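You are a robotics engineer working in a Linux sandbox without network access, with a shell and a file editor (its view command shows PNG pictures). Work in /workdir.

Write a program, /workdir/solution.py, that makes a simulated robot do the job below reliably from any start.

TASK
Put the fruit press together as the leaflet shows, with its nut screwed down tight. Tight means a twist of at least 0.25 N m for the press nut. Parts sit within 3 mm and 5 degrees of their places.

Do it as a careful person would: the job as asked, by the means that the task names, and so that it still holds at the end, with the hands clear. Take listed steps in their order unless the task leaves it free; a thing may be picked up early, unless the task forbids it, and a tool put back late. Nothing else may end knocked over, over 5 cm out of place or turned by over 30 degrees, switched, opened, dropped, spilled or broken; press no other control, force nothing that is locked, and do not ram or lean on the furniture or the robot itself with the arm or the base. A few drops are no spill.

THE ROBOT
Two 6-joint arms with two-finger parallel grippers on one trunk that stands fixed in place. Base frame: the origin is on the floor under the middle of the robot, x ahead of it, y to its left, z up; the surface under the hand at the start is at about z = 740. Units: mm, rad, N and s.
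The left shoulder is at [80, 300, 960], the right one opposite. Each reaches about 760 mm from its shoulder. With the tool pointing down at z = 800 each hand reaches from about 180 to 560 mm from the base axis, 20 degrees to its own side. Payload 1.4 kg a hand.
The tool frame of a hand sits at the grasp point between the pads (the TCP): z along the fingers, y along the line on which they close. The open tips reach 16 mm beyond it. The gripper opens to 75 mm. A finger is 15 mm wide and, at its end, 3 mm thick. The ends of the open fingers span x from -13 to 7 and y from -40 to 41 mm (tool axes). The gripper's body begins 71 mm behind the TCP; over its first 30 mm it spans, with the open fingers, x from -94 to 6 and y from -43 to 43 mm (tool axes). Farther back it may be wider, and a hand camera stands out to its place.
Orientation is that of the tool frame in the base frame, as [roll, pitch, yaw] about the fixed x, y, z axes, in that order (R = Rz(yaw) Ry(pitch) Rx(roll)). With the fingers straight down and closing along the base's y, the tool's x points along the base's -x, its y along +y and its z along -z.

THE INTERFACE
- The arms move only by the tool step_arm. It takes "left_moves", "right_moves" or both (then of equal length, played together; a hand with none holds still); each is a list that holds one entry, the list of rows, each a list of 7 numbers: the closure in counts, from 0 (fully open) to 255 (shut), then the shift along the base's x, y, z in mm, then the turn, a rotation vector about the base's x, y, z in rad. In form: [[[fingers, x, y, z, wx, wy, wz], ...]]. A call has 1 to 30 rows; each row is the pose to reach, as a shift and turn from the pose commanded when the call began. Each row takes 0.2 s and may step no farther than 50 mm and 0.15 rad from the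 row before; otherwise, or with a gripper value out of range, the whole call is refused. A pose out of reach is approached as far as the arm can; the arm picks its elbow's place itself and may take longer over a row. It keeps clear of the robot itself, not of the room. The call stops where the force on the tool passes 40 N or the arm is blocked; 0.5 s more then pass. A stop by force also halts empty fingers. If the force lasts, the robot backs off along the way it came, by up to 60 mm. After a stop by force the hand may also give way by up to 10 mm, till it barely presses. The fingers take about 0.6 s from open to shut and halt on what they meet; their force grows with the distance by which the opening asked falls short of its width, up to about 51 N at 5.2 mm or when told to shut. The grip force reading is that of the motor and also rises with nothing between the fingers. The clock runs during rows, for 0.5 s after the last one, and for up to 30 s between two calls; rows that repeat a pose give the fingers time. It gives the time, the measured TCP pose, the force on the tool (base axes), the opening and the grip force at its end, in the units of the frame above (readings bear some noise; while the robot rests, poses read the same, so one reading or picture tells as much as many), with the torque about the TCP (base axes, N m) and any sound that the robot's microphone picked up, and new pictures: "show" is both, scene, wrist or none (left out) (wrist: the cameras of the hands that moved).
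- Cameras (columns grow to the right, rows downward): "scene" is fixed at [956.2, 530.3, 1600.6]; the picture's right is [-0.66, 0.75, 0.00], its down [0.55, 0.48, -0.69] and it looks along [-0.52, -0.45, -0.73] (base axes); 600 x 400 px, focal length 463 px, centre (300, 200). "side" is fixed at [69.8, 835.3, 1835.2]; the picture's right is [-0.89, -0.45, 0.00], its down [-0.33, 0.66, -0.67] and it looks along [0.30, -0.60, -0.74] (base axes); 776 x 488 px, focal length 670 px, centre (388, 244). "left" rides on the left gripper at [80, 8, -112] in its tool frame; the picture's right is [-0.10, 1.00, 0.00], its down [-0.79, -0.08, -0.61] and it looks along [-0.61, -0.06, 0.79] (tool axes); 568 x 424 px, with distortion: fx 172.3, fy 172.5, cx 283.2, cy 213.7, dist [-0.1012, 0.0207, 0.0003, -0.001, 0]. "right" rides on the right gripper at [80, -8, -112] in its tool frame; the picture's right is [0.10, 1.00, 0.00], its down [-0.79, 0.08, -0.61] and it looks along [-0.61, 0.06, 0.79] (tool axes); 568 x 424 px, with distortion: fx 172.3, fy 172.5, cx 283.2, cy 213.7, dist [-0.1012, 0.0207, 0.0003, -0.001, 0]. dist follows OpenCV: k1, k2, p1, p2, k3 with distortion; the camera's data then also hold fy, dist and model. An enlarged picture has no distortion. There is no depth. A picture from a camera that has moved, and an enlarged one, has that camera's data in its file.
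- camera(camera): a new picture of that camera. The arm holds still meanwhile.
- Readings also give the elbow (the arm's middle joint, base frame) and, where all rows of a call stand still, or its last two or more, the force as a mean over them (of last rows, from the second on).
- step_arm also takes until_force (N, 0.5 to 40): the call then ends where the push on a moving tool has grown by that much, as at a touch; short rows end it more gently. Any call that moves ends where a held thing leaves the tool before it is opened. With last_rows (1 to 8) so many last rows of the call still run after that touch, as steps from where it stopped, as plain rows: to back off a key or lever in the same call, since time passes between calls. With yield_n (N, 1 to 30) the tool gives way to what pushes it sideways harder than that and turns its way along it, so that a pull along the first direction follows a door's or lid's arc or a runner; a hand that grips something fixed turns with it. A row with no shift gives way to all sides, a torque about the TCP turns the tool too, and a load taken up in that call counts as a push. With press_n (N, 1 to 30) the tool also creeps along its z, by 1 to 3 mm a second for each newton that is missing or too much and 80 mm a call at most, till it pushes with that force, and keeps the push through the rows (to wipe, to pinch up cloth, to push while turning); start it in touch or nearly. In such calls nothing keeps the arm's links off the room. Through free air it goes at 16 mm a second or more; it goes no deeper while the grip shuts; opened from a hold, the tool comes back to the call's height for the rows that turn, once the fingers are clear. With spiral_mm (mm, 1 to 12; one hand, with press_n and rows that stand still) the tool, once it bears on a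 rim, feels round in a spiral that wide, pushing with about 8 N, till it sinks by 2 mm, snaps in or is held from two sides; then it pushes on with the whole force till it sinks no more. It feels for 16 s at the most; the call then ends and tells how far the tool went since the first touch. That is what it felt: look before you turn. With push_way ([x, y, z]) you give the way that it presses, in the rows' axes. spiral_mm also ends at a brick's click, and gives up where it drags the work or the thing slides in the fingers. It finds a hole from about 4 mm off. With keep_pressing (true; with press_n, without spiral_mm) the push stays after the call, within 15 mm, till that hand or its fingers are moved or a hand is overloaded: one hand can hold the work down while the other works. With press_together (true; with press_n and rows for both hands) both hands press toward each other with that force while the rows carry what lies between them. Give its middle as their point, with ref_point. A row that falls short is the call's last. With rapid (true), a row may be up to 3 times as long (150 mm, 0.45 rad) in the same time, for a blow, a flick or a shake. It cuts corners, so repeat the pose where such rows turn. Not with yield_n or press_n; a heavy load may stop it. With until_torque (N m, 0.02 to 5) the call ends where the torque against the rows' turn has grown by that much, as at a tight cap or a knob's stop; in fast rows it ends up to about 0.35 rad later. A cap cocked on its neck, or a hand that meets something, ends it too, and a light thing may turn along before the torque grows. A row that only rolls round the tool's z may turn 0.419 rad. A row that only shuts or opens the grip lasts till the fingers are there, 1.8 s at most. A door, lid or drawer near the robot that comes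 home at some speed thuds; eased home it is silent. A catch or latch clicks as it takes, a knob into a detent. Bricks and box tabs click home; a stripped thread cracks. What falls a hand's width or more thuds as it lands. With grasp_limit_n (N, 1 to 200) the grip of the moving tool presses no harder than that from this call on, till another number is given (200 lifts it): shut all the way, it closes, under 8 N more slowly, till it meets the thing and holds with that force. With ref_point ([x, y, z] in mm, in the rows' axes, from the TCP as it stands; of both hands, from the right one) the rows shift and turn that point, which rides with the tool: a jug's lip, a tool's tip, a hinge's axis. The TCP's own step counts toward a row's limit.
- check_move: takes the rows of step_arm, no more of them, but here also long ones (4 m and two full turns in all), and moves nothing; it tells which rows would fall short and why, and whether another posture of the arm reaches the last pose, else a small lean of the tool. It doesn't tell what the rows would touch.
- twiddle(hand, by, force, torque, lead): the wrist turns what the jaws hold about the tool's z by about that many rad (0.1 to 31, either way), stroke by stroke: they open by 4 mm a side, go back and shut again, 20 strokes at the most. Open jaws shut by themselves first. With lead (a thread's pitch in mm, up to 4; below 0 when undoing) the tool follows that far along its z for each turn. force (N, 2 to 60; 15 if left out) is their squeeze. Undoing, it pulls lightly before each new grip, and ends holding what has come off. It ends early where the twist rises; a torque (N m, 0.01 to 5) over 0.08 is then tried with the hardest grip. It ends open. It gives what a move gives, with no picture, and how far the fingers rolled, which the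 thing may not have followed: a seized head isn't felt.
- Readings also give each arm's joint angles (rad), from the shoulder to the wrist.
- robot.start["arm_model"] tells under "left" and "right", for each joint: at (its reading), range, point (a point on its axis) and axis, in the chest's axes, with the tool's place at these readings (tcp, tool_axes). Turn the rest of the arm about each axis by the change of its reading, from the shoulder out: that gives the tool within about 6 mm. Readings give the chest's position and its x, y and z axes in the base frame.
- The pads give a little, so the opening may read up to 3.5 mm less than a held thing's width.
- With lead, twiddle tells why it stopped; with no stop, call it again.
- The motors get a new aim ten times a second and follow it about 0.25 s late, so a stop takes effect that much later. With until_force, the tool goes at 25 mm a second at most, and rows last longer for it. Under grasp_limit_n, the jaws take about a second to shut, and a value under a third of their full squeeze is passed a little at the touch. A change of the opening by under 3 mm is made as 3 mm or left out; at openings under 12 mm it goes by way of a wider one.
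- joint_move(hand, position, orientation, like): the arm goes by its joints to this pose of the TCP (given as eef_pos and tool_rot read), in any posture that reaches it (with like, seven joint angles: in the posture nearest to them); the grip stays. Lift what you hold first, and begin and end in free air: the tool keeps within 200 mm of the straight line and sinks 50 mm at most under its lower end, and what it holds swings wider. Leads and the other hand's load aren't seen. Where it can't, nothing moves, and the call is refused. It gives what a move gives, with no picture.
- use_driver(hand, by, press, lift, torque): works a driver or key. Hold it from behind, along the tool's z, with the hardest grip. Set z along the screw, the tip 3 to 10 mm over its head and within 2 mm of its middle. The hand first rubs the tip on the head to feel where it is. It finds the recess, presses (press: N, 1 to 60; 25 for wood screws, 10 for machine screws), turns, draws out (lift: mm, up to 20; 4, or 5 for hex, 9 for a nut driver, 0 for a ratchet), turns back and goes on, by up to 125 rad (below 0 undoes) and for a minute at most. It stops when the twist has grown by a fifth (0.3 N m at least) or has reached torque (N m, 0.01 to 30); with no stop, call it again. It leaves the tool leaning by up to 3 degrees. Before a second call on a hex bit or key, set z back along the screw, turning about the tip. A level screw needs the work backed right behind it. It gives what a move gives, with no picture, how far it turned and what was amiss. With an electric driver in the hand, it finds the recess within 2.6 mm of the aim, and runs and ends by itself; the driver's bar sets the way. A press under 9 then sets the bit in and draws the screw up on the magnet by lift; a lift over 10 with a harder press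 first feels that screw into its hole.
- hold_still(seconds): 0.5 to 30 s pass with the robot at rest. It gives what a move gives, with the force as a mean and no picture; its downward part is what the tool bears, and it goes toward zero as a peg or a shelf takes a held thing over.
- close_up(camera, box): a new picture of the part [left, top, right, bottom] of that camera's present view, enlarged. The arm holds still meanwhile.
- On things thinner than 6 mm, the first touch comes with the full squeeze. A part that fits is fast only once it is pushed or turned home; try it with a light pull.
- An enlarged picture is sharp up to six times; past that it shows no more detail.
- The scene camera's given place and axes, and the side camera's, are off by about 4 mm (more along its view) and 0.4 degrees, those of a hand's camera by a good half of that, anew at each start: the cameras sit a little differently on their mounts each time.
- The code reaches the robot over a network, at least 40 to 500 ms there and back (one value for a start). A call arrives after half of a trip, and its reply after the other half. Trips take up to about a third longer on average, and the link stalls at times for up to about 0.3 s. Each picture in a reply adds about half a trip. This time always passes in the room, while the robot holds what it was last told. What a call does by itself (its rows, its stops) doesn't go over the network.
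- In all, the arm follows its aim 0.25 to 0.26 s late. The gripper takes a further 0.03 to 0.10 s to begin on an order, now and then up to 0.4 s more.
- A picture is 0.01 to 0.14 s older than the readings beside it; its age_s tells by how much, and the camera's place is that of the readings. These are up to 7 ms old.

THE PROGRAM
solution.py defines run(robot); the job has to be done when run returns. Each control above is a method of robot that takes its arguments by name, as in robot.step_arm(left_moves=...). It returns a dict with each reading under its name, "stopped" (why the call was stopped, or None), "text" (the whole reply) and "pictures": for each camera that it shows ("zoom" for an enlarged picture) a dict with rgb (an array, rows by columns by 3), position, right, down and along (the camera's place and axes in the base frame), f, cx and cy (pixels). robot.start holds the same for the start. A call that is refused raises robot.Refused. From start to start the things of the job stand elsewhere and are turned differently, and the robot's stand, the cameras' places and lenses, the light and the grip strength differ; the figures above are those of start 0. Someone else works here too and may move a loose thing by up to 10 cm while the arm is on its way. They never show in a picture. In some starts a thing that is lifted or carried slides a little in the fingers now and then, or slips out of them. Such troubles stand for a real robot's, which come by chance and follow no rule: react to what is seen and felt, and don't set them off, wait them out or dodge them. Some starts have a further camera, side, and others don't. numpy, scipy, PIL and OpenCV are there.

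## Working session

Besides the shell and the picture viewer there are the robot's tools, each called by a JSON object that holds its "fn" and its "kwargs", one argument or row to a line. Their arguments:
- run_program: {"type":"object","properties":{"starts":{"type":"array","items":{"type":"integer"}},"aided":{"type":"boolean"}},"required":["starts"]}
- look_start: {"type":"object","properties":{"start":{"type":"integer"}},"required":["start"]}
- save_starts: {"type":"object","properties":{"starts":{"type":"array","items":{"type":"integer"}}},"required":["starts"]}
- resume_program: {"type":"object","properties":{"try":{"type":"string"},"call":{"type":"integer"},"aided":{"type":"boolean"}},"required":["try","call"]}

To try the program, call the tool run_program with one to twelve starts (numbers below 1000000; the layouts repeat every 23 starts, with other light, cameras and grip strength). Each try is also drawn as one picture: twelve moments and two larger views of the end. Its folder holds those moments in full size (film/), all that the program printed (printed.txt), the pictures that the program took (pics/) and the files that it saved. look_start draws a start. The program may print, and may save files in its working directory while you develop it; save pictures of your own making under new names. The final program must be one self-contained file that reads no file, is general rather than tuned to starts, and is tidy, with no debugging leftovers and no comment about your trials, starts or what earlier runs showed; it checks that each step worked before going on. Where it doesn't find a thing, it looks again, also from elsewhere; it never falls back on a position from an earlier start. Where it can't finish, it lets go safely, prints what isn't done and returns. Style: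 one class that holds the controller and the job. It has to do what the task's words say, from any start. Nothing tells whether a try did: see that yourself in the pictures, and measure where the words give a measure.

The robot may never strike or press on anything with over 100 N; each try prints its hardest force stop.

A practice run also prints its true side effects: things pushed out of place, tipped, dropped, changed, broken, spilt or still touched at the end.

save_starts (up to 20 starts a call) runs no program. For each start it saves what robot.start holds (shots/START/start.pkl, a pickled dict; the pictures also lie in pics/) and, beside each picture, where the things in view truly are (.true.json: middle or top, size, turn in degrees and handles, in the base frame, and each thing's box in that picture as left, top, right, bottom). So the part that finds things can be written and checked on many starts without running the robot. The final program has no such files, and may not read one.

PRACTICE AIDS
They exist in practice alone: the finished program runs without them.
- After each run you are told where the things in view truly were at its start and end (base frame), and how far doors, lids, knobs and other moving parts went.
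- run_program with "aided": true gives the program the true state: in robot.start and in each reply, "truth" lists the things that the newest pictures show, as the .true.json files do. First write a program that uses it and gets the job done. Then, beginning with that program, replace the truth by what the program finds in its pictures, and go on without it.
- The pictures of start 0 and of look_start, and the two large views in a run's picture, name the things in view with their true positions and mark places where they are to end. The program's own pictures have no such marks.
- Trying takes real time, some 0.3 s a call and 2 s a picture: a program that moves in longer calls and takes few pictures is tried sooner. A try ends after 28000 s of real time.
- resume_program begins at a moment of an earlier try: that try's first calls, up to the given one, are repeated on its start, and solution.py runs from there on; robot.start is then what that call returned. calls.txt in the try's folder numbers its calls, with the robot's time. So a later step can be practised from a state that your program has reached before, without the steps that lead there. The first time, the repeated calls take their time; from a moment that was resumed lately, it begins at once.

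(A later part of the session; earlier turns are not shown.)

```bash
cd /workdir && ls -la . src dev runs && wc -l src/*.py
```

```text
.:
total 48
drwxr-xr-x  8 agent agent 4096 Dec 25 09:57 .
drwxr-xr-x 22 root  root  4096 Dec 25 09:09 ..
drwxr-xr-x  2 agent agent 4096 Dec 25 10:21 dev
drwxr-xr-x  2 agent agent 4096 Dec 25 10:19 pics
drwxr-xr-x 18 agent agent 4096 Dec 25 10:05 runs
drwxr-xr-x 22 agent agent 4096 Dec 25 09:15 shots
-rw-r--r--  1 agent agent 8841 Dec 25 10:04 solution.py
drwxr-xr-x  2 agent agent 4096 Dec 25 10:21 src
drwxr-xr-x  3 agent agent 4096 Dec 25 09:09 start0

dev:
total 152
drwxr-xr-x 2 agent agent  4096 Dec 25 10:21 .
drwxr-xr-x 8 agent agent  4096 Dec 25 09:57 ..
-rw-r--r-- 1 agent agent  3071 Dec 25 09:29 ba.py
-rw-r--r-- 1 agent agent  1926 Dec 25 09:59 calib.py
-rw-r--r-- 1 agent agent  6212 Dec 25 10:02 dims.py
-rw-r--r-- 1 agent agent  1437 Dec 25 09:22 e1.py
-rw-r--r-- 1 agent agent  2768 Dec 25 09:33 e2.py
-rw-r--r-- 1 agent agent  1070 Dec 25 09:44 e3.py
-rw-r--r-- 1 agent agent  1800 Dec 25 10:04 e4.py
-rw-r--r-- 1 agent agent  2922 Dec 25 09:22 exp_base.py
-rw-r--r-- 1 agent agent  2597 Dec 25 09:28 fit0.py
-rw-r--r-- 1 agent agent   759 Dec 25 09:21 grid.py
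-rw-r--r-- 1 agent agent  3213 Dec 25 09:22 kin.py
-rw-r--r-- 1 agent agent   591 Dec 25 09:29 load.py
-rw-r--r-- 1 agent agent   290 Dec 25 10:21 load2.py
-rw-r--r-- 1 agent agent   711 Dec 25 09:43 mont.py
-rw-r--r-- 1 agent agent  2577 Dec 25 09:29 shapes0.py
-rw-r--r-- 1 agent agent   928 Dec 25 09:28 t1.py
-rw-r--r-- 1 agent agent  1408 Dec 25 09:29 t2.py
-rw-r--r-- 1 agent agent   328 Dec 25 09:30 t3.py
-rw-r--r-- 1 agent agent   884 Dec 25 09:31 t4.py
-rw-r--r-- 1 agent agent  1906 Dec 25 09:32 t5.py
-rw-r--r-- 1 agent agent  1141 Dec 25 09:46 t6.py
-rw-r--r-- 1 agent agent   978 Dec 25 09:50 t7.py
-rw-r--r-- 1 agent agent  2960 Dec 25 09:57 tools.py
-rw-r--r-- 1 agent agent   775 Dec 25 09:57 u1.py
-rw-r--r-- 1 agent agent  1087 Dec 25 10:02 u2.py
-rw-r--r-- 1 agent agent  2607 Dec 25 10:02 u3.py
-rw-r--r-- 1 agent agent   723 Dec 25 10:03 u4.py
-rw-r--r-- 1 agent agent  1263 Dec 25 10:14 u5.py
-rw-r--r-- 1 agent agent  2574 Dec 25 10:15 u6.py
-rw-r--r-- 1 agent agent   720 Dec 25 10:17 u7.py
-rw-r--r-- 1 agent agent  1553 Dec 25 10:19 u8.py
-rw-r--r-- 1 agent agent  2640 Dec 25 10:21 u9.py
-rw-r--r-- 1 agent agent 11787 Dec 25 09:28 vis.py

runs:
total 72
drwxr-xr-x 18 agent agent 4096 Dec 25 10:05 .
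drwxr-xr-x  8 agent agent 4096 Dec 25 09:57 ..
drwxr-xr-x  4 agent agent 4096 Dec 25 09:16 002_start0
drwxr-xr-x  4 agent agent 4096 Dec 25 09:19 003_start0
drwxr-xr-x  4 agent agent 4096 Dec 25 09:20 003_start1
drwxr-xr-x  4 agent agent 4096 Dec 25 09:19 003_start12
drwxr-xr-x  4 agent agent 4096 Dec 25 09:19 003_start15
drwxr-xr-x  4 agent agent 4096 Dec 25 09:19 003_start3
drwxr-xr-x  4 agent agent 4096 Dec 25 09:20 003_start9
drwxr-xr-x  4 agent agent 4096 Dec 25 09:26 004_start0
drwxr-xr-x  4 agent agent 4096 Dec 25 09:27 004_start12
drwxr-xr-x  4 agent agent 4096 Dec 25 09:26 004_start3
drwxr-xr-x  4 agent agent 4096 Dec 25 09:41 005_start0
drwxr-xr-x  4 agent agent 4096 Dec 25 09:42 005_start12
drwxr-xr-x  4 agent agent 4096 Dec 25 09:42 005_start3
drwxr-xr-x  4 agent agent 4096 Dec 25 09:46 006_start12
drwxr-xr-x  4 agent agent 4096 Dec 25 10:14 007_start0
drwxr-xr-x  4 agent agent 4096 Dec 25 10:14 007_start3

src:
total 48
drwxr-xr-x 2 agent agent  4096 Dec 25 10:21 .
drwxr-xr-x 8 agent agent  4096 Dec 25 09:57 ..
-rw-r--r-- 1 agent agent  6957 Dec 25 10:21 a_geo.py
-rw-r--r-- 1 agent agent  7755 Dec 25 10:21 b_solid.py
-rw-r--r-- 1 agent agent 10107 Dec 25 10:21 c_parts.py
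-rw-r--r-- 1 agent agent  9209 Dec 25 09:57 d_vision.py
  179 src/a_geo.py
  157 src/b_solid.py
  172 src/c_parts.py
  155 src/d_vision.py
  663 total
```

```bash
cd /workdir && cat src/a_geo.py src/b_solid.py
```

```text
"""Assembles the fruit press as its leaflet shows and screws its nut down tight.

Every part is found by fitting its model to the edges in the pictures. The bolted base is the landmark against which
the arms and cameras are calibrated. Lengths are in mm, angles in rad, poses are 4 x 4 matrices in the base frame.
"""
from functools import cache
from itertools import product
from types import SimpleNamespace

import cv2
import numpy as np
from scipy.spatial.transform import Rotation

BENCH_Z = 740.0
UP = np.array([0.0, 0.0, 1.0])


# ---------------------------------------------------------------------------------------------------- geometry

def unit(v):
    v = np.asarray(v, float)
    return v / np.maximum(np.linalg.norm(v, axis=-1, keepdims=True), 1e-12)


def rot(v):
    angle = np.linalg.norm(v)
    x, y, z = np.divide(v, max(angle, 1e-12))
    K = np.array([[0, -z, y], [z, 0, -x], [-y, x, 0]])
    return np.eye(3) + np.sin(angle) * K + (1 - np.cos(angle)) * K @ K


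def rotvec(R):
    return Rotation.from_matrix(R).as_rotvec()


def about(axis, angle):
    """Turns about the x, y or z axis (0, 1, 2); the angle may be an array."""
    R = np.zeros(np.shape(angle) + (3, 3))
    i, j = (axis + 1) % 3, (axis + 2) % 3
    R[..., axis, axis] = 1
    R[..., i, i] = R[..., j, j] = np.cos(angle)
    R[..., j, i] = np.sin(angle)
    R[..., i, j] = -R[..., j, i]
    return R


def pose(p=(0, 0, 0), R=np.eye(3)):
    T = np.zeros(np.broadcast_shapes(np.shape(p)[:-1], np.shape(R)[:-2]) + (4, 4))
    T[..., :3, :3], T[..., :3, 3], T[..., 3, 3] = R, p, 1
    return T


def standing(x=0.0, y=0.0, z=0.0, yaw=0.0):
    return pose([x, y, z], about(2, yaw))


def inv(T):
    return pose(-T[:3, :3].T @ T[:3, 3], T[:3, :3].T)


def apply(T, points):
    return np.asarray(points, float) @ T[:3, :3].T + T[:3, 3]


def shifted(T, shift):
    return pose(shift) @ T


def twist(T, x):
    """T shifted by x[:3] and turned by x[3:] about its own origin, in base axes."""
    return pose(T[:3, 3] + x[:3], rot(x[3:]) @ T[:3, :3])


def offset(T, origin):
    """The twist that takes origin to T."""
    return np.r_[T[:3, 3] - origin[:3, 3], rotvec(T[:3, :3] @ origin[:3, :3].T)]


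def yaw_of(T):
    return np.arctan2(T[1, 0], T[0, 0])


def tilt_of(T):
    return np.arccos(np.clip(T[2, 2], -1, 1))


def doubt(shift, rise, tilt, turn):
    """Covariance of a pose from its spreads in the plane, in height, in tilt and about the vertical."""
    return np.diag(np.square([shift, shift, rise, tilt, tilt, turn]))


# -------------------------------------------------------------------------------------------------------- arms

SIDE = {'left': 1.0, 'right': -1.0}
SHOULDER = {hand: np.array([60, 300 * side, 960]) for hand, side in SIDE.items()}
UPPER_ARM, FOREARM, WRIST = 264.0, 252.23, 74.0
TCP_FROM_WRIST = np.array([44.0, 0.0, 166.3])
DOWNWARD = np.diag([-1.0, 1.0, -1.0])
JOINT_LOW = np.array([-2.5, -1.536, 0.5, -1.536, -1.536, -2.059])
JOINT_HIGH = np.array([2.5, 2.059, 3.054, 1.536, 1.536, 2.059])
GRAVITY = np.array([0, 0, -9.81])


def chain(hand, q, stretch=(0.0, 0.0)):
    """Tool pose, a point on each joint's axis, and the axes; q may hold many postures."""
    q = np.moveaxis(q, -1, 0)
    turn = about(2, q[0])
    out, across = turn[..., 0], turn[..., 1]

    def link(length, rise):
        return length * (np.cos(rise)[..., None] * out + np.sin(rise)[..., None] * UP)

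    lean = np.pi - q[1] - q[2] - q[3]
    shoulder = SHOULDER[hand] + 20 * out
    elbow = shoulder + link(UPPER_ARM + stretch[0], np.pi / 2 - q[1])
    hinge = elbow + link(FOREARM + stretch[1], 1.811 - q[1] - q[2])
    wrist = hinge + link(WRIST, lean - np.pi / 2)
    leaned = turn @ about(1, -lean)
    R = leaned @ about(0, q[4]) @ about(2, q[5]) @ DOWNWARD
    points = np.stack([shoulder - 20 * out, shoulder, elbow, hinge, wrist, wrist], -2)
    axes = np.stack([turn[..., 2], across, across, across, leaned[..., 0], -R[..., 2]], -2)
    return pose(wrist + R @ TCP_FROM_WRIST, R), points, axes


def forward(hand, q):
    return chain(hand, q)[0]


def inverse(hand, T):
    """Joint angles for tool poses; a pose out of reach gives a stretched arm."""
    R = T[..., :3, :3]
    wrist = T[..., :3, 3] - R @ TCP_FROM_WRIST - SHOULDER[hand]
    turn = np.arctan2(wrist[..., 1], wrist[..., 0])
    M = about(2, -turn) @ R @ DOWNWARD
    lean = np.arctan2(-M[..., 0, 2], M[..., 2, 2])
    x = np.hypot(wrist[..., 0], wrist[..., 1]) - 20 - WRIST * np.sin(lean)
    z = wrist[..., 2] + WRIST * np.cos(lean)
    straightness = (x * x + z * z - UPPER_ARM ** 2 - FOREARM ** 2) / (2 * UPPER_ARM * FOREARM)
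    bend = np.arccos(np.clip(straightness, -1, 1))
    rise = np.arctan2(z, x) + np.arctan2(FOREARM * np.sin(bend), UPPER_ARM + FOREARM * np.cos(bend))
    q1, q2 = np.pi / 2 - rise, 1.811 - np.pi / 2 + bend
    return np.stack([turn, q1, q2, np.pi - q1 - q2 - lean, np.arcsin(np.clip(-M[..., 1, 2], -1, 1)),
                     np.arctan2(M[..., 1, 0], M[..., 1, 1])], -1)


def joint_torques(hand, q, point, force):
    """Torques (N m) that a force at a point on the tool puts on the joints."""
    _, points, axes = chain(hand, q)
    return (np.cross(point - points, force) * axes).sum(1) / 1000


def weight_torques(hand, q, load):
    """Torques of the arm's own weight and of a load (kg) in its fingers."""
    T, points, axes = chain(hand, q)
    centres = [points[1:3].mean(0), points[2:4].mean(0), points[3:5].mean(0), points[4],
               apply(T, [-44, 0, -100]), T[:3, 3]]
    masses = np.array([1.47, 0.98, 0.47, 0.4, 0.75, load])
    carried = np.array([1, 2, 3, 4, 5, 5])[:, None] >= np.arange(6)
    moments = (np.cross(np.array(centres)[:, None] - points, GRAVITY) * axes).sum(-1) / 1000
    return masses @ (moments * carried)


# What parts the true tool from the read one: the joints' offsets, their sag under weight, their play, the links'
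# lengths, the shoulder's place, the camera's seat, and a rest that holds only near the place where it was seen.
ARM_TYPICAL = np.r_[np.zeros(6), np.radians([0.04, 0.03, 0.25, 0.9]), np.radians([0.2, 0.05, 0.04]), np.zeros(17)]
ARM_SPREAD = np.r_[np.radians([0.7, 0.8, 0.8, 2.5, 2.5, 3.5]), np.radians([0.04, 0.06, 0.1, 0.3]),
                   np.radians([0.05, 0.04, 0.03]), [1.5, 1.5], [6.0, 4.0, 3.0], [2.0, 2.0, 4.0], np.radians([0.25] * 3),
                   [0.5] * 3, np.radians([0.1] * 3)]
SEAT, REST = slice(18, 24), slice(24, 30)

# All that is learnt from the landmark: its own pose, the scene camera's error and each arm's errors.
PRESS, SCENE, ARM = slice(0, 3), slice(3, 9), {'left': slice(9, 39), 'right': slice(39, 69)}


def true_tool(hand, q, aim, load, errors, nearness=1.0):
    angles = q + errors[:6]
    angles[1:5] += errors[6:10] * weight_torques(hand, q, load)[1:5]
    angles[[0, 4, 5]] -= errors[10:13] * np.tanh((aim - q)[[0, 4, 5]] / 0.003)
    return twist(shifted(chain(hand, angles, errors[13:15])[0], errors[15:18]), nearness * errors[REST])


# ------------------------------------------------------------------------------------------------------ shapes

# How each material's upper face looks against the bench: log brightness, log red/green, log green/blue.
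BENCH, RED, OAK, BEECH, PINE, STEEL, IRON, RUBBER = range(8)
LOOKS = np.array([[0, 0, 0], [-0.45, 1.3, 0.1], [0.1, 0.42, 0.33], [0.35, 0.38, 0.5], [0.4, 0.2, 0.5],
                  [0.6, 0, 0.05], [-0.6, 0, 0], [-0.6, 0, 0]])
CHANNELS = np.array([[0.3, 0.6, 0.1], [1, -1, 0], [0, 1, -1]])
TRUST = np.array([1.0, 4.0, 3.0])


def new_shape(corners=(), planes=(), looks=(), marks=(), mark_looks=(), rods=()):
    """Convex solids (corners, planes, looks), marks on their edges (place, tangent, the two faces' normals) and
    places on round sides (rods), whose outline depends on the eye."""
    return SimpleNamespace(corners=list(corners), planes=list(planes), looks=list(looks), rods=list(rods),
                           marks=np.reshape(marks, (-1, 4, 3)), mark_looks=np.array(mark_looks, int), packed=None)


def join(shapes):
    return new_shape(**{key: [item for shape in shapes for item in getattr(shape, key)]
                        for key in ('corners', 'planes', 'looks', 'marks', 'mark_looks', 'rods')})


def moved(shape, T):
    R, p = T[:3, :3], T[:3, 3]
    marks = shape.marks @ R.T
    marks[:, 0] += p
    planes = [np.column_stack([f[:, :3] @ R.T, f[:, 3] + f[:, :3] @ R.T @ p]) for f in shape.planes]
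    return new_shape([apply(T, c) for c in shape.corners], planes, shape.looks, marks, shape.mark_looks,
                     [(T @ rod[0],) + rod[1:] for rod in shape.rods])


def mirrored(shape):
    return moved(shape, np.diag([1.0, -1.0, 1.0, 1.0]))


def around(shape, count):
    return join([moved(shape, standing(yaw=2 * np.pi * k / count)) for k in range(count)])


def plain(shape):
    return new_shape(shape.corners, shape.planes, shape.looks)


def only_marks(shape, keep=slice(None)):
    return new_shape(marks=shape.marks[keep], mark_looks=shape.mark_looks[keep])


def level(xy, z):
    return np.column_stack([xy, np.full(len(xy), float(z))])


def rect(x0, x1, y0, y1, inset=0.0):
    return [(x0 + inset, y0 + inset), (x1 - inset, y0 + inset), (x1 - inset, y1 - inset), (x0 + inset, y1 - inset)]


def loft(rings, look, step=3.0):
    """A convex solid through stacked counter-clockwise polygons."""
    rings = np.array(rings, float)
    n = rings.shape[1]
    after = np.roll(rings, -1, 1)
    sides = unit(np.cross(after[:-1] - rings[1:], after[1:] - rings[:-1]))
    low, high = (unit(np.cross(r - r.mean(0), np.roll(r, -1, 0) - r.mean(0)).sum(0)) for r in (rings[0], rings[-1]))
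    bands = np.concatenate([np.tile(-low, (1, n, 1)), sides, np.tile(high, (1, n, 1))])
    normals = np.vstack([-low, high, sides.reshape(-1, 3)])
    normals = normals[np.sort(np.unique(normals.round(3) + 0.0, axis=0, return_index=True)[1])]
    edges = [(rings[k, i], after[k, i], bands[k, i], bands[k + 1, i]) for k in range(len(rings)) for i in range(n)]
    edges += [(rings[k, i], rings[k + 1, i], sides[k, i - 1], sides[k, i]) for k in range(len(sides)) for i in range(n)]
    marks = []
    for a, b, n1, n2 in edges:
        count = int(np.linalg.norm(b - a) / step + 0.4) if n1 @ n2 < 0.97 else 0
        marks += [[a + (b - a) * (j + 0.7) / (count + 0.4), unit(b - a), n1, n2] for j in range(count)]
    corners = rings.reshape(-1, 3)
    planes = np.column_stack([normals, (corners @ normals.T).max(0)])
    return new_shape([corners], [planes], [look], marks, [look] * len(marks))


def box(x0, x1, y0, y1, z0, z1, look, top=None, foot=None, step=3.0):
    """A box; top and foot are (inset, height) of the bevels there."""
    rings = [(foot[0], z0), (0, z0 + foot[1])] if foot else [(0, z0)]
    rings += [(0, z1 - top[1]), (top[0], z1)] if top else [(0, z1)]
    return loft([level(rect(x0, x1, y0, y1, inset), z) for inset, z in rings], look, step)


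def lathe(profile, look, span=(0, 2 * np.pi), step=3.0):
    """A convex (radius, height) outline, counter-clockwise, turned about z."""
    profile = np.array(profile, float)
    run = np.roll(profile, -1, 0) - profile
    out = unit(np.column_stack([run[:, 1], -run[:, 0]]))
    arc = span[1] - span[0]

    def turned(rz, a):
        return np.stack(np.broadcast_arrays(rz[..., 0] * np.cos(a), rz[..., 0] * np.sin(a), rz[..., 1]), -1)

    if profile[:, 0].min() > 0:
        cuts = np.linspace(*span, int(arc * np.sqrt(profile[:, 0].max()) / 1.7) + 2)
        solids = [[turned(profile, b), turned(profile, a)] for a, b in zip(cuts, cuts[1:])]
    else:
        solids = [[turned(p, np.linspace(0, 2 * np.pi, 16, endpoint=False)) for p in profile if p[0] > 0]]
    marks, rods = [], []
    for i, p in enumerate(profile):
        count = int(p[0] * arc / step)
        a = span[0] + arc * (np.arange(count) + 0.5) / max(count, 1)
        marks += list(np.stack([turned(p, a), turned(np.array([1.0, 0]), a + np.pi / 2),
                                turned(out[i - 1], a), turned(out[i], a)], 1))
        count = int(np.linalg.norm(run[i]) / step + 0.4) if out[i, 0] > 0.3 else 0
        rods += [(np.eye(4), p + run[i] * (j + 0.7) / (count + 0.4), out[i], look) for j in range(count)]
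    return join([loft(rings, look, np.inf) for rings in solids]
                + [new_shape(marks=marks, mark_looks=[look] * len(marks), rods=rods)])


def packed(shape):
    """The solids of a shape as arrays: faces, middles and bounding radii."""
    if shape.packed is None:
        most = max(len(f) for f in shape.planes)
        faces = np.array([np.vstack([f] + [f[:1]] * (most - len(f))) for f in shape.planes])
        middles = np.array([(c.min(0) + c.max(0)) / 2 for c in shape.corners])
        radii = np.array([np.linalg.norm(c - m, axis=1).max() for c, m in zip(shape.corners, middles)])
        shape.packed = faces, middles, radii
    return shape.packed


def cast(shape, eye, rays):
    """Distance, face normal and look of what unit rays from the eye first hit."""
    faces, middles, radii = packed(shape)
    reach, normal, look = np.full(len(rays), np.inf), np.zeros((len(rays), 3)), np.zeros(len(rays), int)
    to = middles - eye
    i, k = np.nonzero((to ** 2).sum(1) - np.maximum(rays @ to.T, 0) ** 2 < radii ** 2)
    if len(i):
        slope = np.einsum('nfc,nc->nf', faces[k, :, :3], rays[i])
        slope[np.abs(slope) < 1e-9] = 1e-9
        t = (faces[:, :, 3] - faces[:, :, :3] @ eye)[k] / slope
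        enter = np.where(slope < 0, t, -np.inf)
        face, enter = enter.argmax(1), enter.max(1)
        hits = np.nonzero((enter > 0) & (enter < np.where(slope > 0, t, np.inf).min(1)))[0]
        hits = hits[np.argsort(-enter[hits])]
        reach[i[hits]], normal[i[hits]] = enter[hits], faces[k[hits], face[hits], :3]
        look[i[hits]] = np.array(shape.looks)[k[hits]]
    return reach, normal, look


def marks_from(shape, eye):
    """The edge marks of a shape, with those on the outlines of its round sides as seen from the eye."""
    marks, looks = [shape.marks], list(shape.mark_looks)
    for T, (r, z), (nr, nz), look in shape.rods:
        e = (eye - T[:3, 3]) @ T[:3, :3]
        swing = np.arccos(np.clip((r * nr + (z - e[2]) * nz) / (nr * np.hypot(e[0], e[1]) + 1e-9), -1, 1))
        for way in (1, -1):
            a, b = np.arctan2(e[1], e[0]) + way * swing, way * 0.3
            mark = np.array([[r * np.cos(a), r * np.sin(a), z], [-nz * np.cos(a), -nz * np.sin(a), nr],
                             [nr * np.cos(a - b), nr * np.sin(a - b), nz], [nr * np.cos(a + b), nr * np.sin(a + b), nz]])
            mark = mark @ T[:3, :3].T
            mark[0] += T[:3, 3]
            marks.append(mark[None])
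            looks.append(look)
    return np.concatenate(marks), np.array(looks, int)
```

```bash
cd /workdir && cat src/c_parts.py src/d_vision.py
```

```text
# ------------------------------------------------------------------------------------------------------- parts
# A part's origin lies under its middle, on what it stands on. The base's x points away from its spout.

FLOOR, WALL_TOP, SPINDLE_TOP = 46.1, 66.7, 166.5
PLATE_TOP = FLOOR + 22
BLOCK_TOP = PLATE_TOP + 66
STAVE_TOP = FLOOR + 100
RACK_SLOTS = 42.0 * np.arange(-2, 3)


def drum(radius, z0, z1, look=BENCH):
    return plain(lathe([(0, z0), (radius, z0), (radius, z1), (0, z1)], look))


def base_shape():
    wall = lathe([(95.2, FLOOR), (98.5, 42.3), (100.5, 42.3), (102.33, 66.1), (98.1, 66.1)], RED, (-2.977, 2.977), 4)
    outer = (wall.marks[:, 0, 2] > 60) | (np.hypot(*wall.marks[:, 0, :2].T) > 100)
    pocket = join([box(57.87, 61.91, -11, 11, FLOOR, WALL_TOP, RED), box(72.42, 77.56, -11, 11, FLOOR, WALL_TOP, RED)])
    divider = loft([level([(65.6, -3.5), (74.05, -6.1), (74.05, 6.1), (65.6, 3.5)], z) for z in (FLOOR, 66.9)], RED)
    foot = box(95, 126.1, -13.6, 13.6, 0, 6.4, RED)
    half = join([box(-135.3, -98, 15.73, 19.44, FLOOR, 66, RED), box(-112.95, -109.05, 11, 15.73, FLOOR, 65.1, RED),
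                 box(-121.8, -117.85, 11, 15.73, FLOOR, 65.1, RED), box(-2, 2, 8.9, 58, FLOOR, 54.2, RED)])
    return join([plain(wall), only_marks(wall, outer), drum(100, 42.3, FLOOR, RED), half, mirrored(half),
                 box(-135.3, -95, -19.3, 19.3, 42.3, FLOOR, RED),
                 around(join([moved(pocket, standing(yaw=np.pi / 10)), divider]), 10),
                 around(join([plain(foot), only_marks(foot, foot.marks[:, 0, 0] > 110)]), 3), drum(8.16, FLOOR, 100.7, RED),
                 lathe([(0, 100.7), (8.16, 100.7), (8.16, 164.1), (4.4, SPINDLE_TOP), (0, SPINDLE_TOP)], STEEL)])


def plate_shape():
    angles = np.arccos(3 / 56) * np.linspace(-1, 1, 31)
    arc = list(56.1 * np.column_stack([np.cos(angles), np.sin(angles)]))

    def slab(outline, step=np.inf):
        return loft([level(outline, 0), level(outline, 22)], OAK, step)

    side = join([slab([(3, 10), (55, 10)] + arc[18::2]), box(5, 28, 39.1, 46.1, 22, 29.7, OAK, top=(2, 2))])
    return join([only_marks(slab(arc + [(3.1, 9.9), (9.8, 9.9), (9.8, -9.9), (3.1, -9.9)], 3.0)), side, mirrored(side),
                 slab([(9.8, -10), (55, -10), (56, 0), (55, 10), (9.8, 10)]), box(16, 49.8, -12.1, 12.1, 22, 42, OAK)])


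def rack_shape():
    ends = zip([-101.8, *(RACK_SLOTS + 5.9)], [*(RACK_SLOTS - 5.9), 101.8])
    return join([box(-101.8, 101.8, -30, 30, 0, 7, PINE, step=4)] + [box(a, b, -30, 30, 7, 27.4, PINE) for a, b in ends])


def holder_shape():
    return join([box(-20.7, 20.7, -25, 25, 0, 7, PINE), around(box(2.9, 20.7, -25, 25, 7, 17.5, PINE), 2)])


def hoop_shape():
    lip = lathe([(63, 20), (79.5, 20), (79.5, 23), (63, 23)], STEEL, step=5)
    shown = (lip.marks[:, 0, 2] > 22) | (np.hypot(*lip.marks[:, 0, :2].T) < 64)
    return join([plain(lip), only_marks(lip, shown), plain(lathe([(76.5, 0), (79.5, 0), (79.5, 20), (76.5, 20)], STEEL))])


def collar_shape():
    return join([lathe([(8.73, 0), (18.05, 0), (18.05, 16), (8.73, 16)], IRON),
                 lathe([(17, 0), (28.05, 0), (28.05, 8.9), (17, 8.9)], IRON)])


def nut_shape():
    bar = moved(lathe([(0, 14), (3.5, 14), (3.5, 60), (0, 60)], STEEL, step=5), pose([0, 0, 30], about(1, np.pi / 2)))
    return join([lathe([(0, 0), (17, 0), (17, 36.6), (13, 40.8), (0, 40.8)], RED, step=2), around(bar, 2)])


def kind(shape, turns, solid=None, mass=0.0, grips=(), approach=()):
    """A kind of part. turns: how often it looks alike in a full turn. solid: what stands in the hand's way. grips:
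    (yaw of the closing line, width, places of the pads, heights of the fingertips). approach: the stops (aside along
    its x, height) on the way into its place; the last one is where it first meets its guides."""
    solid = solid or plain(shape)
    skin = np.vstack([shape.marks[:, 0]] + solid.corners)
    skin = skin[np.unique((skin / 9).round(), axis=0, return_index=True)[1]]
    return SimpleNamespace(shape=shape, turns=turns, solid=solid, skin=skin, mass=mass, grips=grips, approach=approach,
                           middle=(skin.min(0) + skin.max(0)) / 2, size=np.linalg.norm(np.ptp(skin, axis=0)) / 2)


def along_y(*ys):
    return [(0, y) for y in ys]


BASE = kind(base_shape(), 1, join([drum(103, 0, 68), drum(8.3, 68, SPINDLE_TOP), box(-136, -95, -20, 20, 0, 66.5, RED)]))
RACK = kind(rack_shape(), 2, box(-102, 102, -30, 30, 0, 28, PINE))
HOLDER = kind(holder_shape(), 2, box(-21, 21, -25, 25, 0, 18, PINE))
STRAINER = kind(box(-1.6, 1.6, -14.9, 14.9, 0, 36, STEEL, step=2), 2, mass=0.02,
                grips=[(0, 3, along_y(-4, 0, 4), [23.5])], approach=[(0, 34), (0, 24)])
PLATE = kind(plate_shape(), 1, mass=0.08, approach=[(12, 40), (0, 25)],
             grips=[(np.pi / 2, 24, [(x, 0) for x in (24, 28, 33, 38, 42)], [25, 29]),
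                    (0, 34, [(33, y) for y in (-8, -4, 0, 4, 8)], [25, 29])])
BLOCK = kind(box(-12, 12, -40.1, 40.1, 0, 66, BEECH), 2, mass=0.09, approach=[(8, 34), (3, 14), (0.5, 11)],
             grips=[(0, 24, along_y(-31, -27, -22, -12, 0, 12, 22, 27, 31), [42, 48])])
STAVE = kind(box(-5.05, 5.05, -16.5, 16.5, 0, 100, OAK, top=(1.8, 2), foot=(1.8, 2)), 2, mass=0.025,
             grips=[(0, 10, along_y(-6, -3, 0, 3, 6), [76, 80])], approach=[(0, 38), (0, 25)])
HOOP = kind(hoop_shape(), 36, mass=0.35, grips=[(0, 18, [(70.5, 0)], [4, 8])], approach=[(0, 36), (0, 25)])
COLLAR = kind(collar_shape(), 24, join([drum(28, 0, 9), drum(18, 9, 16)]), 0.2,
              grips=[(0, 56, along_y(-3, 0, 3), [0.8])], approach=[(0, 48), (0, 37)])
NUT = kind(nut_shape(), 2, join([drum(17, 0, 41), box(-60, 60, -5, 5, 25, 35, STEEL)]), 0.25,
           grips=[(np.pi / 2, 34, [(0, 0)], [14])], approach=[(0, 30), (0, 20)])
LEAFLET_ZONE = loft([level(rect(190, 500, -320, 230), 0), level(rect(350, 400, -320, 230), 250)], BENCH, np.inf)

# The leaflet's steps: each part and its place on the base.
STAVE_ANGLES = np.radians([18, -18, 54, -54, -90, 90, 126, -126, 162, -162])
STEPS = ([('strainer', STRAINER, standing(-115.4, 0, FLOOR))]
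         + [('half plate', PLATE, standing(0, 0, FLOOR, yaw)) for yaw in (0, np.pi)]
         + [('block', BLOCK, standing(yaw=yaw) @ standing(25.5, 0, PLATE_TOP)) for yaw in (np.pi / 2, -np.pi / 2)]
         + [('stave', STAVE, standing(yaw=yaw) @ standing(67.2, 0, FLOOR)) for yaw in STAVE_ANGLES]
         + [('hoop', HOOP, standing(z=STAVE_TOP - 20)), ('collar', COLLAR, standing(z=BLOCK_TOP)),
            ('nut', NUT, standing(z=BLOCK_TOP + 16))])


# ----------------------------------------------------------------------------------------------------- gripper

# A finger's sections in the tool frame: z, back x, front x, inner y and outer y (from the pad's face).
FINGER = np.array([(16, -7.4, 5.8, 0.4, 2.2), (10, -9.6, 6.5, 0, 3.4), (-2, -20.5, 5.4, 0.2, 5.9),
                   (-20, -36.1, 7.8, 1.3, 8.8), (-42, -57.6, 6.6, 3.0, 19.5), (-60, -94, 7, 3, 25)])
PAD, FINGERTIP = np.array([-2.0, 0, 9]), np.array([(-6, 0, 16), (6.5, 0, 16)])


@cache
def gripper_shape(opening):
    rings = [level(rect(back, front, opening / 2 + inner, opening / 2 + outer), z) for z, back, front, inner, outer in FINGER]
    finger = join([loft([rings[i + 1], rings[i]], RUBBER, 2.0) for i in range(len(rings) - 1)])
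    finger = join([plain(finger), only_marks(finger, (np.abs(finger.marks[:, 1, 2]) > 0.1) & (finger.marks[:, 0, 2] > -30))])
    return join([finger, mirrored(finger), plain(box(-94, 8, -64, 64, -88, -57, RUBBER))])


@cache
def gripper_balls(opening):
    """Balls (x, y, z, radius) that fill the gripper and its camera."""
    balls = []
    for z in (14.7, 11.5, 8, 4, 0, -4, -8.5, -13, -18, -24, -31, -39, -49):
        radius = np.interp(-z, [-16, 9, 25, 36, 46], [2.4, 7, 13, 18, 25]) / 2
        back = np.interp(-z, [-16, 4, 20, 34, 41, 49], [-6, -20, -35, -50, -60, -90])
        xs = np.linspace(7 - radius, back + 1.3 * radius, int((7 - back) / max(3.5, 1.3 * radius)) + 1)
        balls += [(x, side * (opening / 2 + radius), z, radius) for x in xs for side in (1, -1)]
    balls += [(x, y, -73, 14) for x in (-83, -63, -44, -24, -4) for y in (-33, -11, 11, 33)]
    balls += [(-44, 0, -100, 32), (-44, 0, -130, 32), (-82, 0, -97, 17), (86, 0, -118, 20)]
    return np.array(balls + [(x, 0, -121, 9) for x in range(-10, 70, 14)])


def clearance(centres, radii, obstacles, far=30.0):
    """For each set of balls (sets x balls x 3), its least distance to the bench and to the (solid, pose) pairs."""
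    least = np.minimum((centres[..., 2] - BENCH_Z - radii).min(1), far)
    for solid, T in obstacles:
        faces, middles, sizes = packed(solid)
        local = (centres - T[:3, 3]) @ T[:3, :3]
        reach = (np.linalg.norm(middles - middles.mean(0), axis=1) + sizes).max()
        sets, balls = np.nonzero(np.linalg.norm(local - middles.mean(0), axis=2) < reach + radii + far)
        if len(sets):
            beyond = (local[sets, balls] @ faces[..., :3].reshape(-1, 3).T).reshape(len(sets), *faces.shape[:2])
            np.minimum.at(least, sets, (beyond - faces[..., 3]).max(2).min(1) - radii[balls])
    return least


def tool_turn(yaw, lean):
    """The tool pointing down, leaned forward about its closing line, then turned about the vertical."""
    return about(2, yaw) @ about(1, -np.asarray(lean)) @ DOWNWARD


def grips_on(part):
    """All tool poses (in the part's frame) to grip it with, their widths, and how little each is liked."""
    tools, widths, costs = [], [], []
    for closing, width, places, heights in part.grips:
        for yaw, lean, xy, height in product((closing - np.pi / 2, closing + np.pi / 2), np.radians(range(-40, 61, 5)),
                                             places, heights):
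            R = tool_turn(yaw, lean)
            tools.append(pose(np.r_[xy - (R @ PAD)[:2], height - (FINGERTIP @ R.T)[:, 2].min()], R))
            widths.append(width)
            costs.append(0.8 * lean ** 2 + 0.01 * np.linalg.norm(xy - np.mean(places, 0)) + 0.04 * (height - heights[0]))
    return np.array(tools), np.array(widths), np.array(costs)


# ------------------------------------------------------------------------------------------------------ vision

def new_view(picture):
    """A picture as a pinhole view: colours, lens and the camera's pose."""
    rgb, f = picture['rgb'], picture['f']
    centre = np.array([picture['cx'], picture['cy']]) - 0.5
    if picture.get('dist') is not None:
        lens, straight = (np.array([[f, 0, centre[0]], [0, fy, centre[1]], [0, 0, 1]]) for fy in (picture['fy'], f))
        rgb = cv2.undistort(rgb, lens, np.array(picture['dist'], float), None, straight)
    axes = Rotation.from_matrix(np.column_stack([picture['right'], picture['down'], picture['along']])).as_matrix()
    return SimpleNamespace(rgb=cv2.GaussianBlur(rgb.astype(np.float32), (0, 0), 0.7), f=f, centre=centre,
                           size=np.array(rgb.shape[1::-1]), camera=pose(picture['position'], axes), slopes={},
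                           screens=[])


def project(view, points):
    P = apply(inv(view.camera), points)
    return view.centre + view.f * P[..., :2] / np.maximum(P[..., 2:], 1e-3), P[..., 2]


def sample(image, uv):
    flat = uv.reshape(-1, 2).astype(np.float32)
    padded = np.vstack([flat, np.zeros((1000 - len(flat) % 1000, 2), np.float32)]).reshape(-1, 1000, 2)
    got = cv2.remap(image, padded, None, cv2.INTER_LINEAR, borderMode=cv2.BORDER_REPLICATE)
    return got.reshape(-1, *image.shape[2:])[:len(flat)].reshape(uv.shape[:-1] + image.shape[2:])


def visible_edges(view, shape, T, others):
    """The marks of a shape at T that the view shows among other (shape, pose) pairs, each with its place in the
    picture, the way out across it, and the change of colour to be expected that way."""
    eye, R = view.camera[:3, 3], T[:3, :3]
    marks, looks = marks_from(shape, apply(inv(T), eye))
    P, tangent, n1, n2 = apply(T, marks[:, 0]), marks[:, 1] @ R.T, marks[:, 2] @ R.T, marks[:, 3] @ R.T
    ray = unit(P - eye)
    f1, f2 = -(n1 * ray).sum(1), -(n2 * ray).sum(1)
    swap = (f2 > f1)[:, None]
    n1, n2, f1, f2 = np.where(swap, n2, n1), np.where(swap, n1, n2), np.maximum(f1, f2), np.minimum(f1, f2)
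    uv, depth = project(view, P)
    keep = (f1 > 0.02) & (depth > 20) & (uv > 4).all(1) & (uv < view.size - 5).all(1)
    keep &= (np.abs((tangent * ray).sum(1)) < 0.97) & (((n1 * n2).sum(1) < 0.8) | (f2 < 0))
    index = np.nonzero(keep)[0]
    P, uv, tangent, n1, n2, f2, ray, looks = (a[keep] for a in (P, uv, tangent, n1, n2, f2, ray, looks))
    beyond = np.cross(tangent, n1)
    across = unit(np.cross(tangent, ray))
    across *= np.sign((across * beyond).sum(1) * (beyond * n2).sum(1))[:, None]
    aim = P + 0.5 * np.where((f2 > 0)[:, None], unit(n1 + n2), across) - eye
    length, aim = np.linalg.norm(aim, axis=1), unit(aim)
    reach = np.maximum((BENCH_Z - eye[2]) / np.minimum(aim[:, 2], -1e-6), length)
    normal, look = np.tile(UP, (len(P), 1)), np.full(len(P), BENCH)
    for other, S in [(shape, T)] + others + view.screens:
        t, n, seen = cast(other, (eye - S[:3, 3]) @ S[:3, :3], aim @ S[:3, :3])
        nearer = t < reach
        reach[nearer], normal[nearer], look[nearer] = t[nearer], n[nearer] @ S[:3, :3].T, seen[nearer]
    crease = f2 > 0.03
    normal[crease], look[crease] = n2[crease], looks[crease]
    change = LOOKS[look] - LOOKS[looks]
    change[:, 0] += 0.6 * (np.maximum(normal[:, 2], -0.3) - np.maximum(n1[:, 2], -0.3))
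    strength = np.sqrt(change ** 2 @ TRUST)
    keep = (reach > length - np.where(crease, 0.3, 1.6)) & (strength > 0.2)
    index, P, uv, across, tangent, change, strength = (a[keep] for a in (index, P, uv, across, tangent, change, strength))
    way = unit(project(view, P + 0.5 * tangent)[0] - uv)[:, ::-1] * [1, -1]
    way *= np.sign((way * (project(view, P + 0.5 * across)[0] - uv)).sum(1, keepdims=True))
    return SimpleNamespace(index=index, local=marks[index, 0], uv=uv, way=way,
                           weights=change * TRUST / (strength * (0.1 + 0.15 * strength))[:, None])


def pixel_motion(view, points, origin):
    """How points move in the picture (n x 2 x 6) when they are twisted about the origin."""
    Q = apply(inv(view.camera), points)
    slant = np.concatenate([np.tile(np.eye(2), (len(Q), 1, 1)), -(Q[:, :2] / Q[:, 2:])[..., None]], 2)
    shift = slant @ view.camera[:3, :3].T * (view.f / Q[:, 2])[:, None, None]
    return np.concatenate([shift, np.cross((points - origin)[:, None], shift)], 2)


def edge_peaks(view, edges, span):
    """Places within span pixels across each edge that show its change of colour, and how well (0 to 1)."""
    way = edges.way[:, None]
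    line = edges.uv[:, None] + np.arange(-span - 2, span + 3)[:, None] * way
    colours = sum(sample(view.rgb, line + s * way[..., ::-1] * [1, -1]) for s in (-2, 0, 2)) / 3
    mean = cv2.blur(colours, (13, 1), borderType=cv2.BORDER_REPLICATE)[:, 1:-1] + 12
    slope = np.einsum('nkc,nc->nk', (colours[:, 2:] - colours[:, :-2]) / mean, edges.weights @ CHANNELS)
    a, b, c = slope[:, :-2], slope[:, 1:-1], slope[:, 2:]
    places = np.arange(-span, span + 1) + np.clip(0.5 * (a - c) / np.minimum(a - 2 * b + c, -1e-6), -0.5, 0.5)
    return places, np.where((b >= a) & (b > c) & (b > 0.15), b ** 2 / (b ** 2 + 0.5), 0)


def nearest_peaks(places, scores, expected, spread):
    weights = scores * np.exp(-0.5 * ((places - expected[:, None]) / spread) ** 2)
    total = weights.sum(1)
    return (weights * places).sum(1) / np.maximum(total, 1e-9), total / (total + 0.15)


def agreement(view, edges, uv, blur):
    """For each placing uv (placings x marks x 2) of the edges, how well the blurred picture bears them out."""
    if blur not in view.slopes:
        shades = cv2.GaussianBlur(np.log(view.rgb + 12) @ CHANNELS.T.astype(np.float32), (0, 0), blur)
        view.slopes[blur] = [cv2.Sobel(shades, -1, 1 - k, k) * (blur / 8) for k in (0, 1)]
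    slope = sum(np.einsum('pnc,nc->pn', sample(view.slopes[blur][k], uv), edges.weights * edges.way[:, k:k + 1])
                for k in (0, 1))
    slope = np.maximum(slope, 0) ** 2
    return (slope / (slope + 0.5)).mean(1)


def thinned(edges, most):
    keep = np.linspace(0, len(edges.uv) - 1, min(most, len(edges.uv))).astype(int)
    return SimpleNamespace(**{key: value[keep] for key, value in vars(edges).items()})


def rough_fit(views, shape, T, cov, others):
    """The likeliest pose of a shape within its doubt, by trying many in ever narrower rounds."""
    root = np.linalg.cholesky(cov)
    seen = [(view, thinned(visible_edges(view, shape, T, others), 200)) for view in views]
    seen = [(view, e, pixel_motion(view, apply(T, e.local), T[:3, 3]) @ root) for view, e in seen if len(e.uv) > 5]
    if not seen:
        return T
    pixels = np.concatenate([motion.reshape(-1, 6) for _, _, motion in seen])
    power, ways = np.linalg.eigh(pixels.T @ pixels * 2 / len(pixels))
    power = np.sqrt(np.maximum(power, 1e-9))
    rng = np.random.default_rng(0)
    best = np.zeros((1, 6))
    for blur, reach in ((8, np.inf), (4, 8), (2, 4)) if power.max() > 16 else ((4, np.inf), (2, 4)):
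        draws = rng.normal(size=(3000 if reach == np.inf else 1200, 6)) * np.minimum(1.3, reach / power) @ ways.T
        draws = np.vstack([best, best[rng.integers(len(best), size=len(draws))] + draws])
        scores = sum(agreement(view, e, e.uv + np.einsum('nak,pk->pna', motion, draws), blur)
                     for view, e, motion in seen) / len(seen) - 0.003 * (draws ** 2).sum(1)
        best = draws[np.argsort(-scores)[:20]]
    return twist(T, root @ best[0])


def fit(views, shape, prior, cov, others, rough=True):
    """Fits a shape to the edges in the views. Gives its pose, what the edges tell about that pose (information), the
    share of its marks that they bear out (support) and the count of those in view."""
    T = rough_fit(views, shape, prior, cov, others) if rough else prior
    stiffness = np.linalg.inv(cov)
    information, support = np.zeros((6, 6)), np.zeros(0)
    for span, spreads in ((12, (5, 4, 3)), (7, (3, 2, 2)), (4, (1.5, 1.2, 1.2, 1.2))):
        seen = [(view, visible_edges(view, shape, T, others)) for view in views]
        seen = [(view, e, edge_peaks(view, e, span)) for view, e in seen if len(e.uv) > 3]
        for spread in np.repeat(spreads, 2) if seen else ():
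            rows, misses, support = [], [], []
            for view, e, peaks in seen:
                points = apply(T, e.local)
                expected = ((project(view, points)[0] - e.uv) * e.way).sum(1)
                found, weight = nearest_peaks(*peaks, expected, spread)
                rows.append(np.einsum('na,nak->nk', e.way, pixel_motion(view, points, T[:3, 3])))
                misses.append(found - expected)
                support.append(weight)
            rows, misses, support = np.vstack(rows), np.concatenate(misses), np.concatenate(support)
            weighted = rows.T * support / (2 * spread) ** 2
            information = weighted @ rows
            T = twist(T, np.linalg.solve(information + stiffness, 1.3 * weighted @ misses - stiffness @ offset(T, prior)))
    return SimpleNamespace(pose=T, information=information, support=support.sum() / (len(support) + 3),
                           count=len(support))
```

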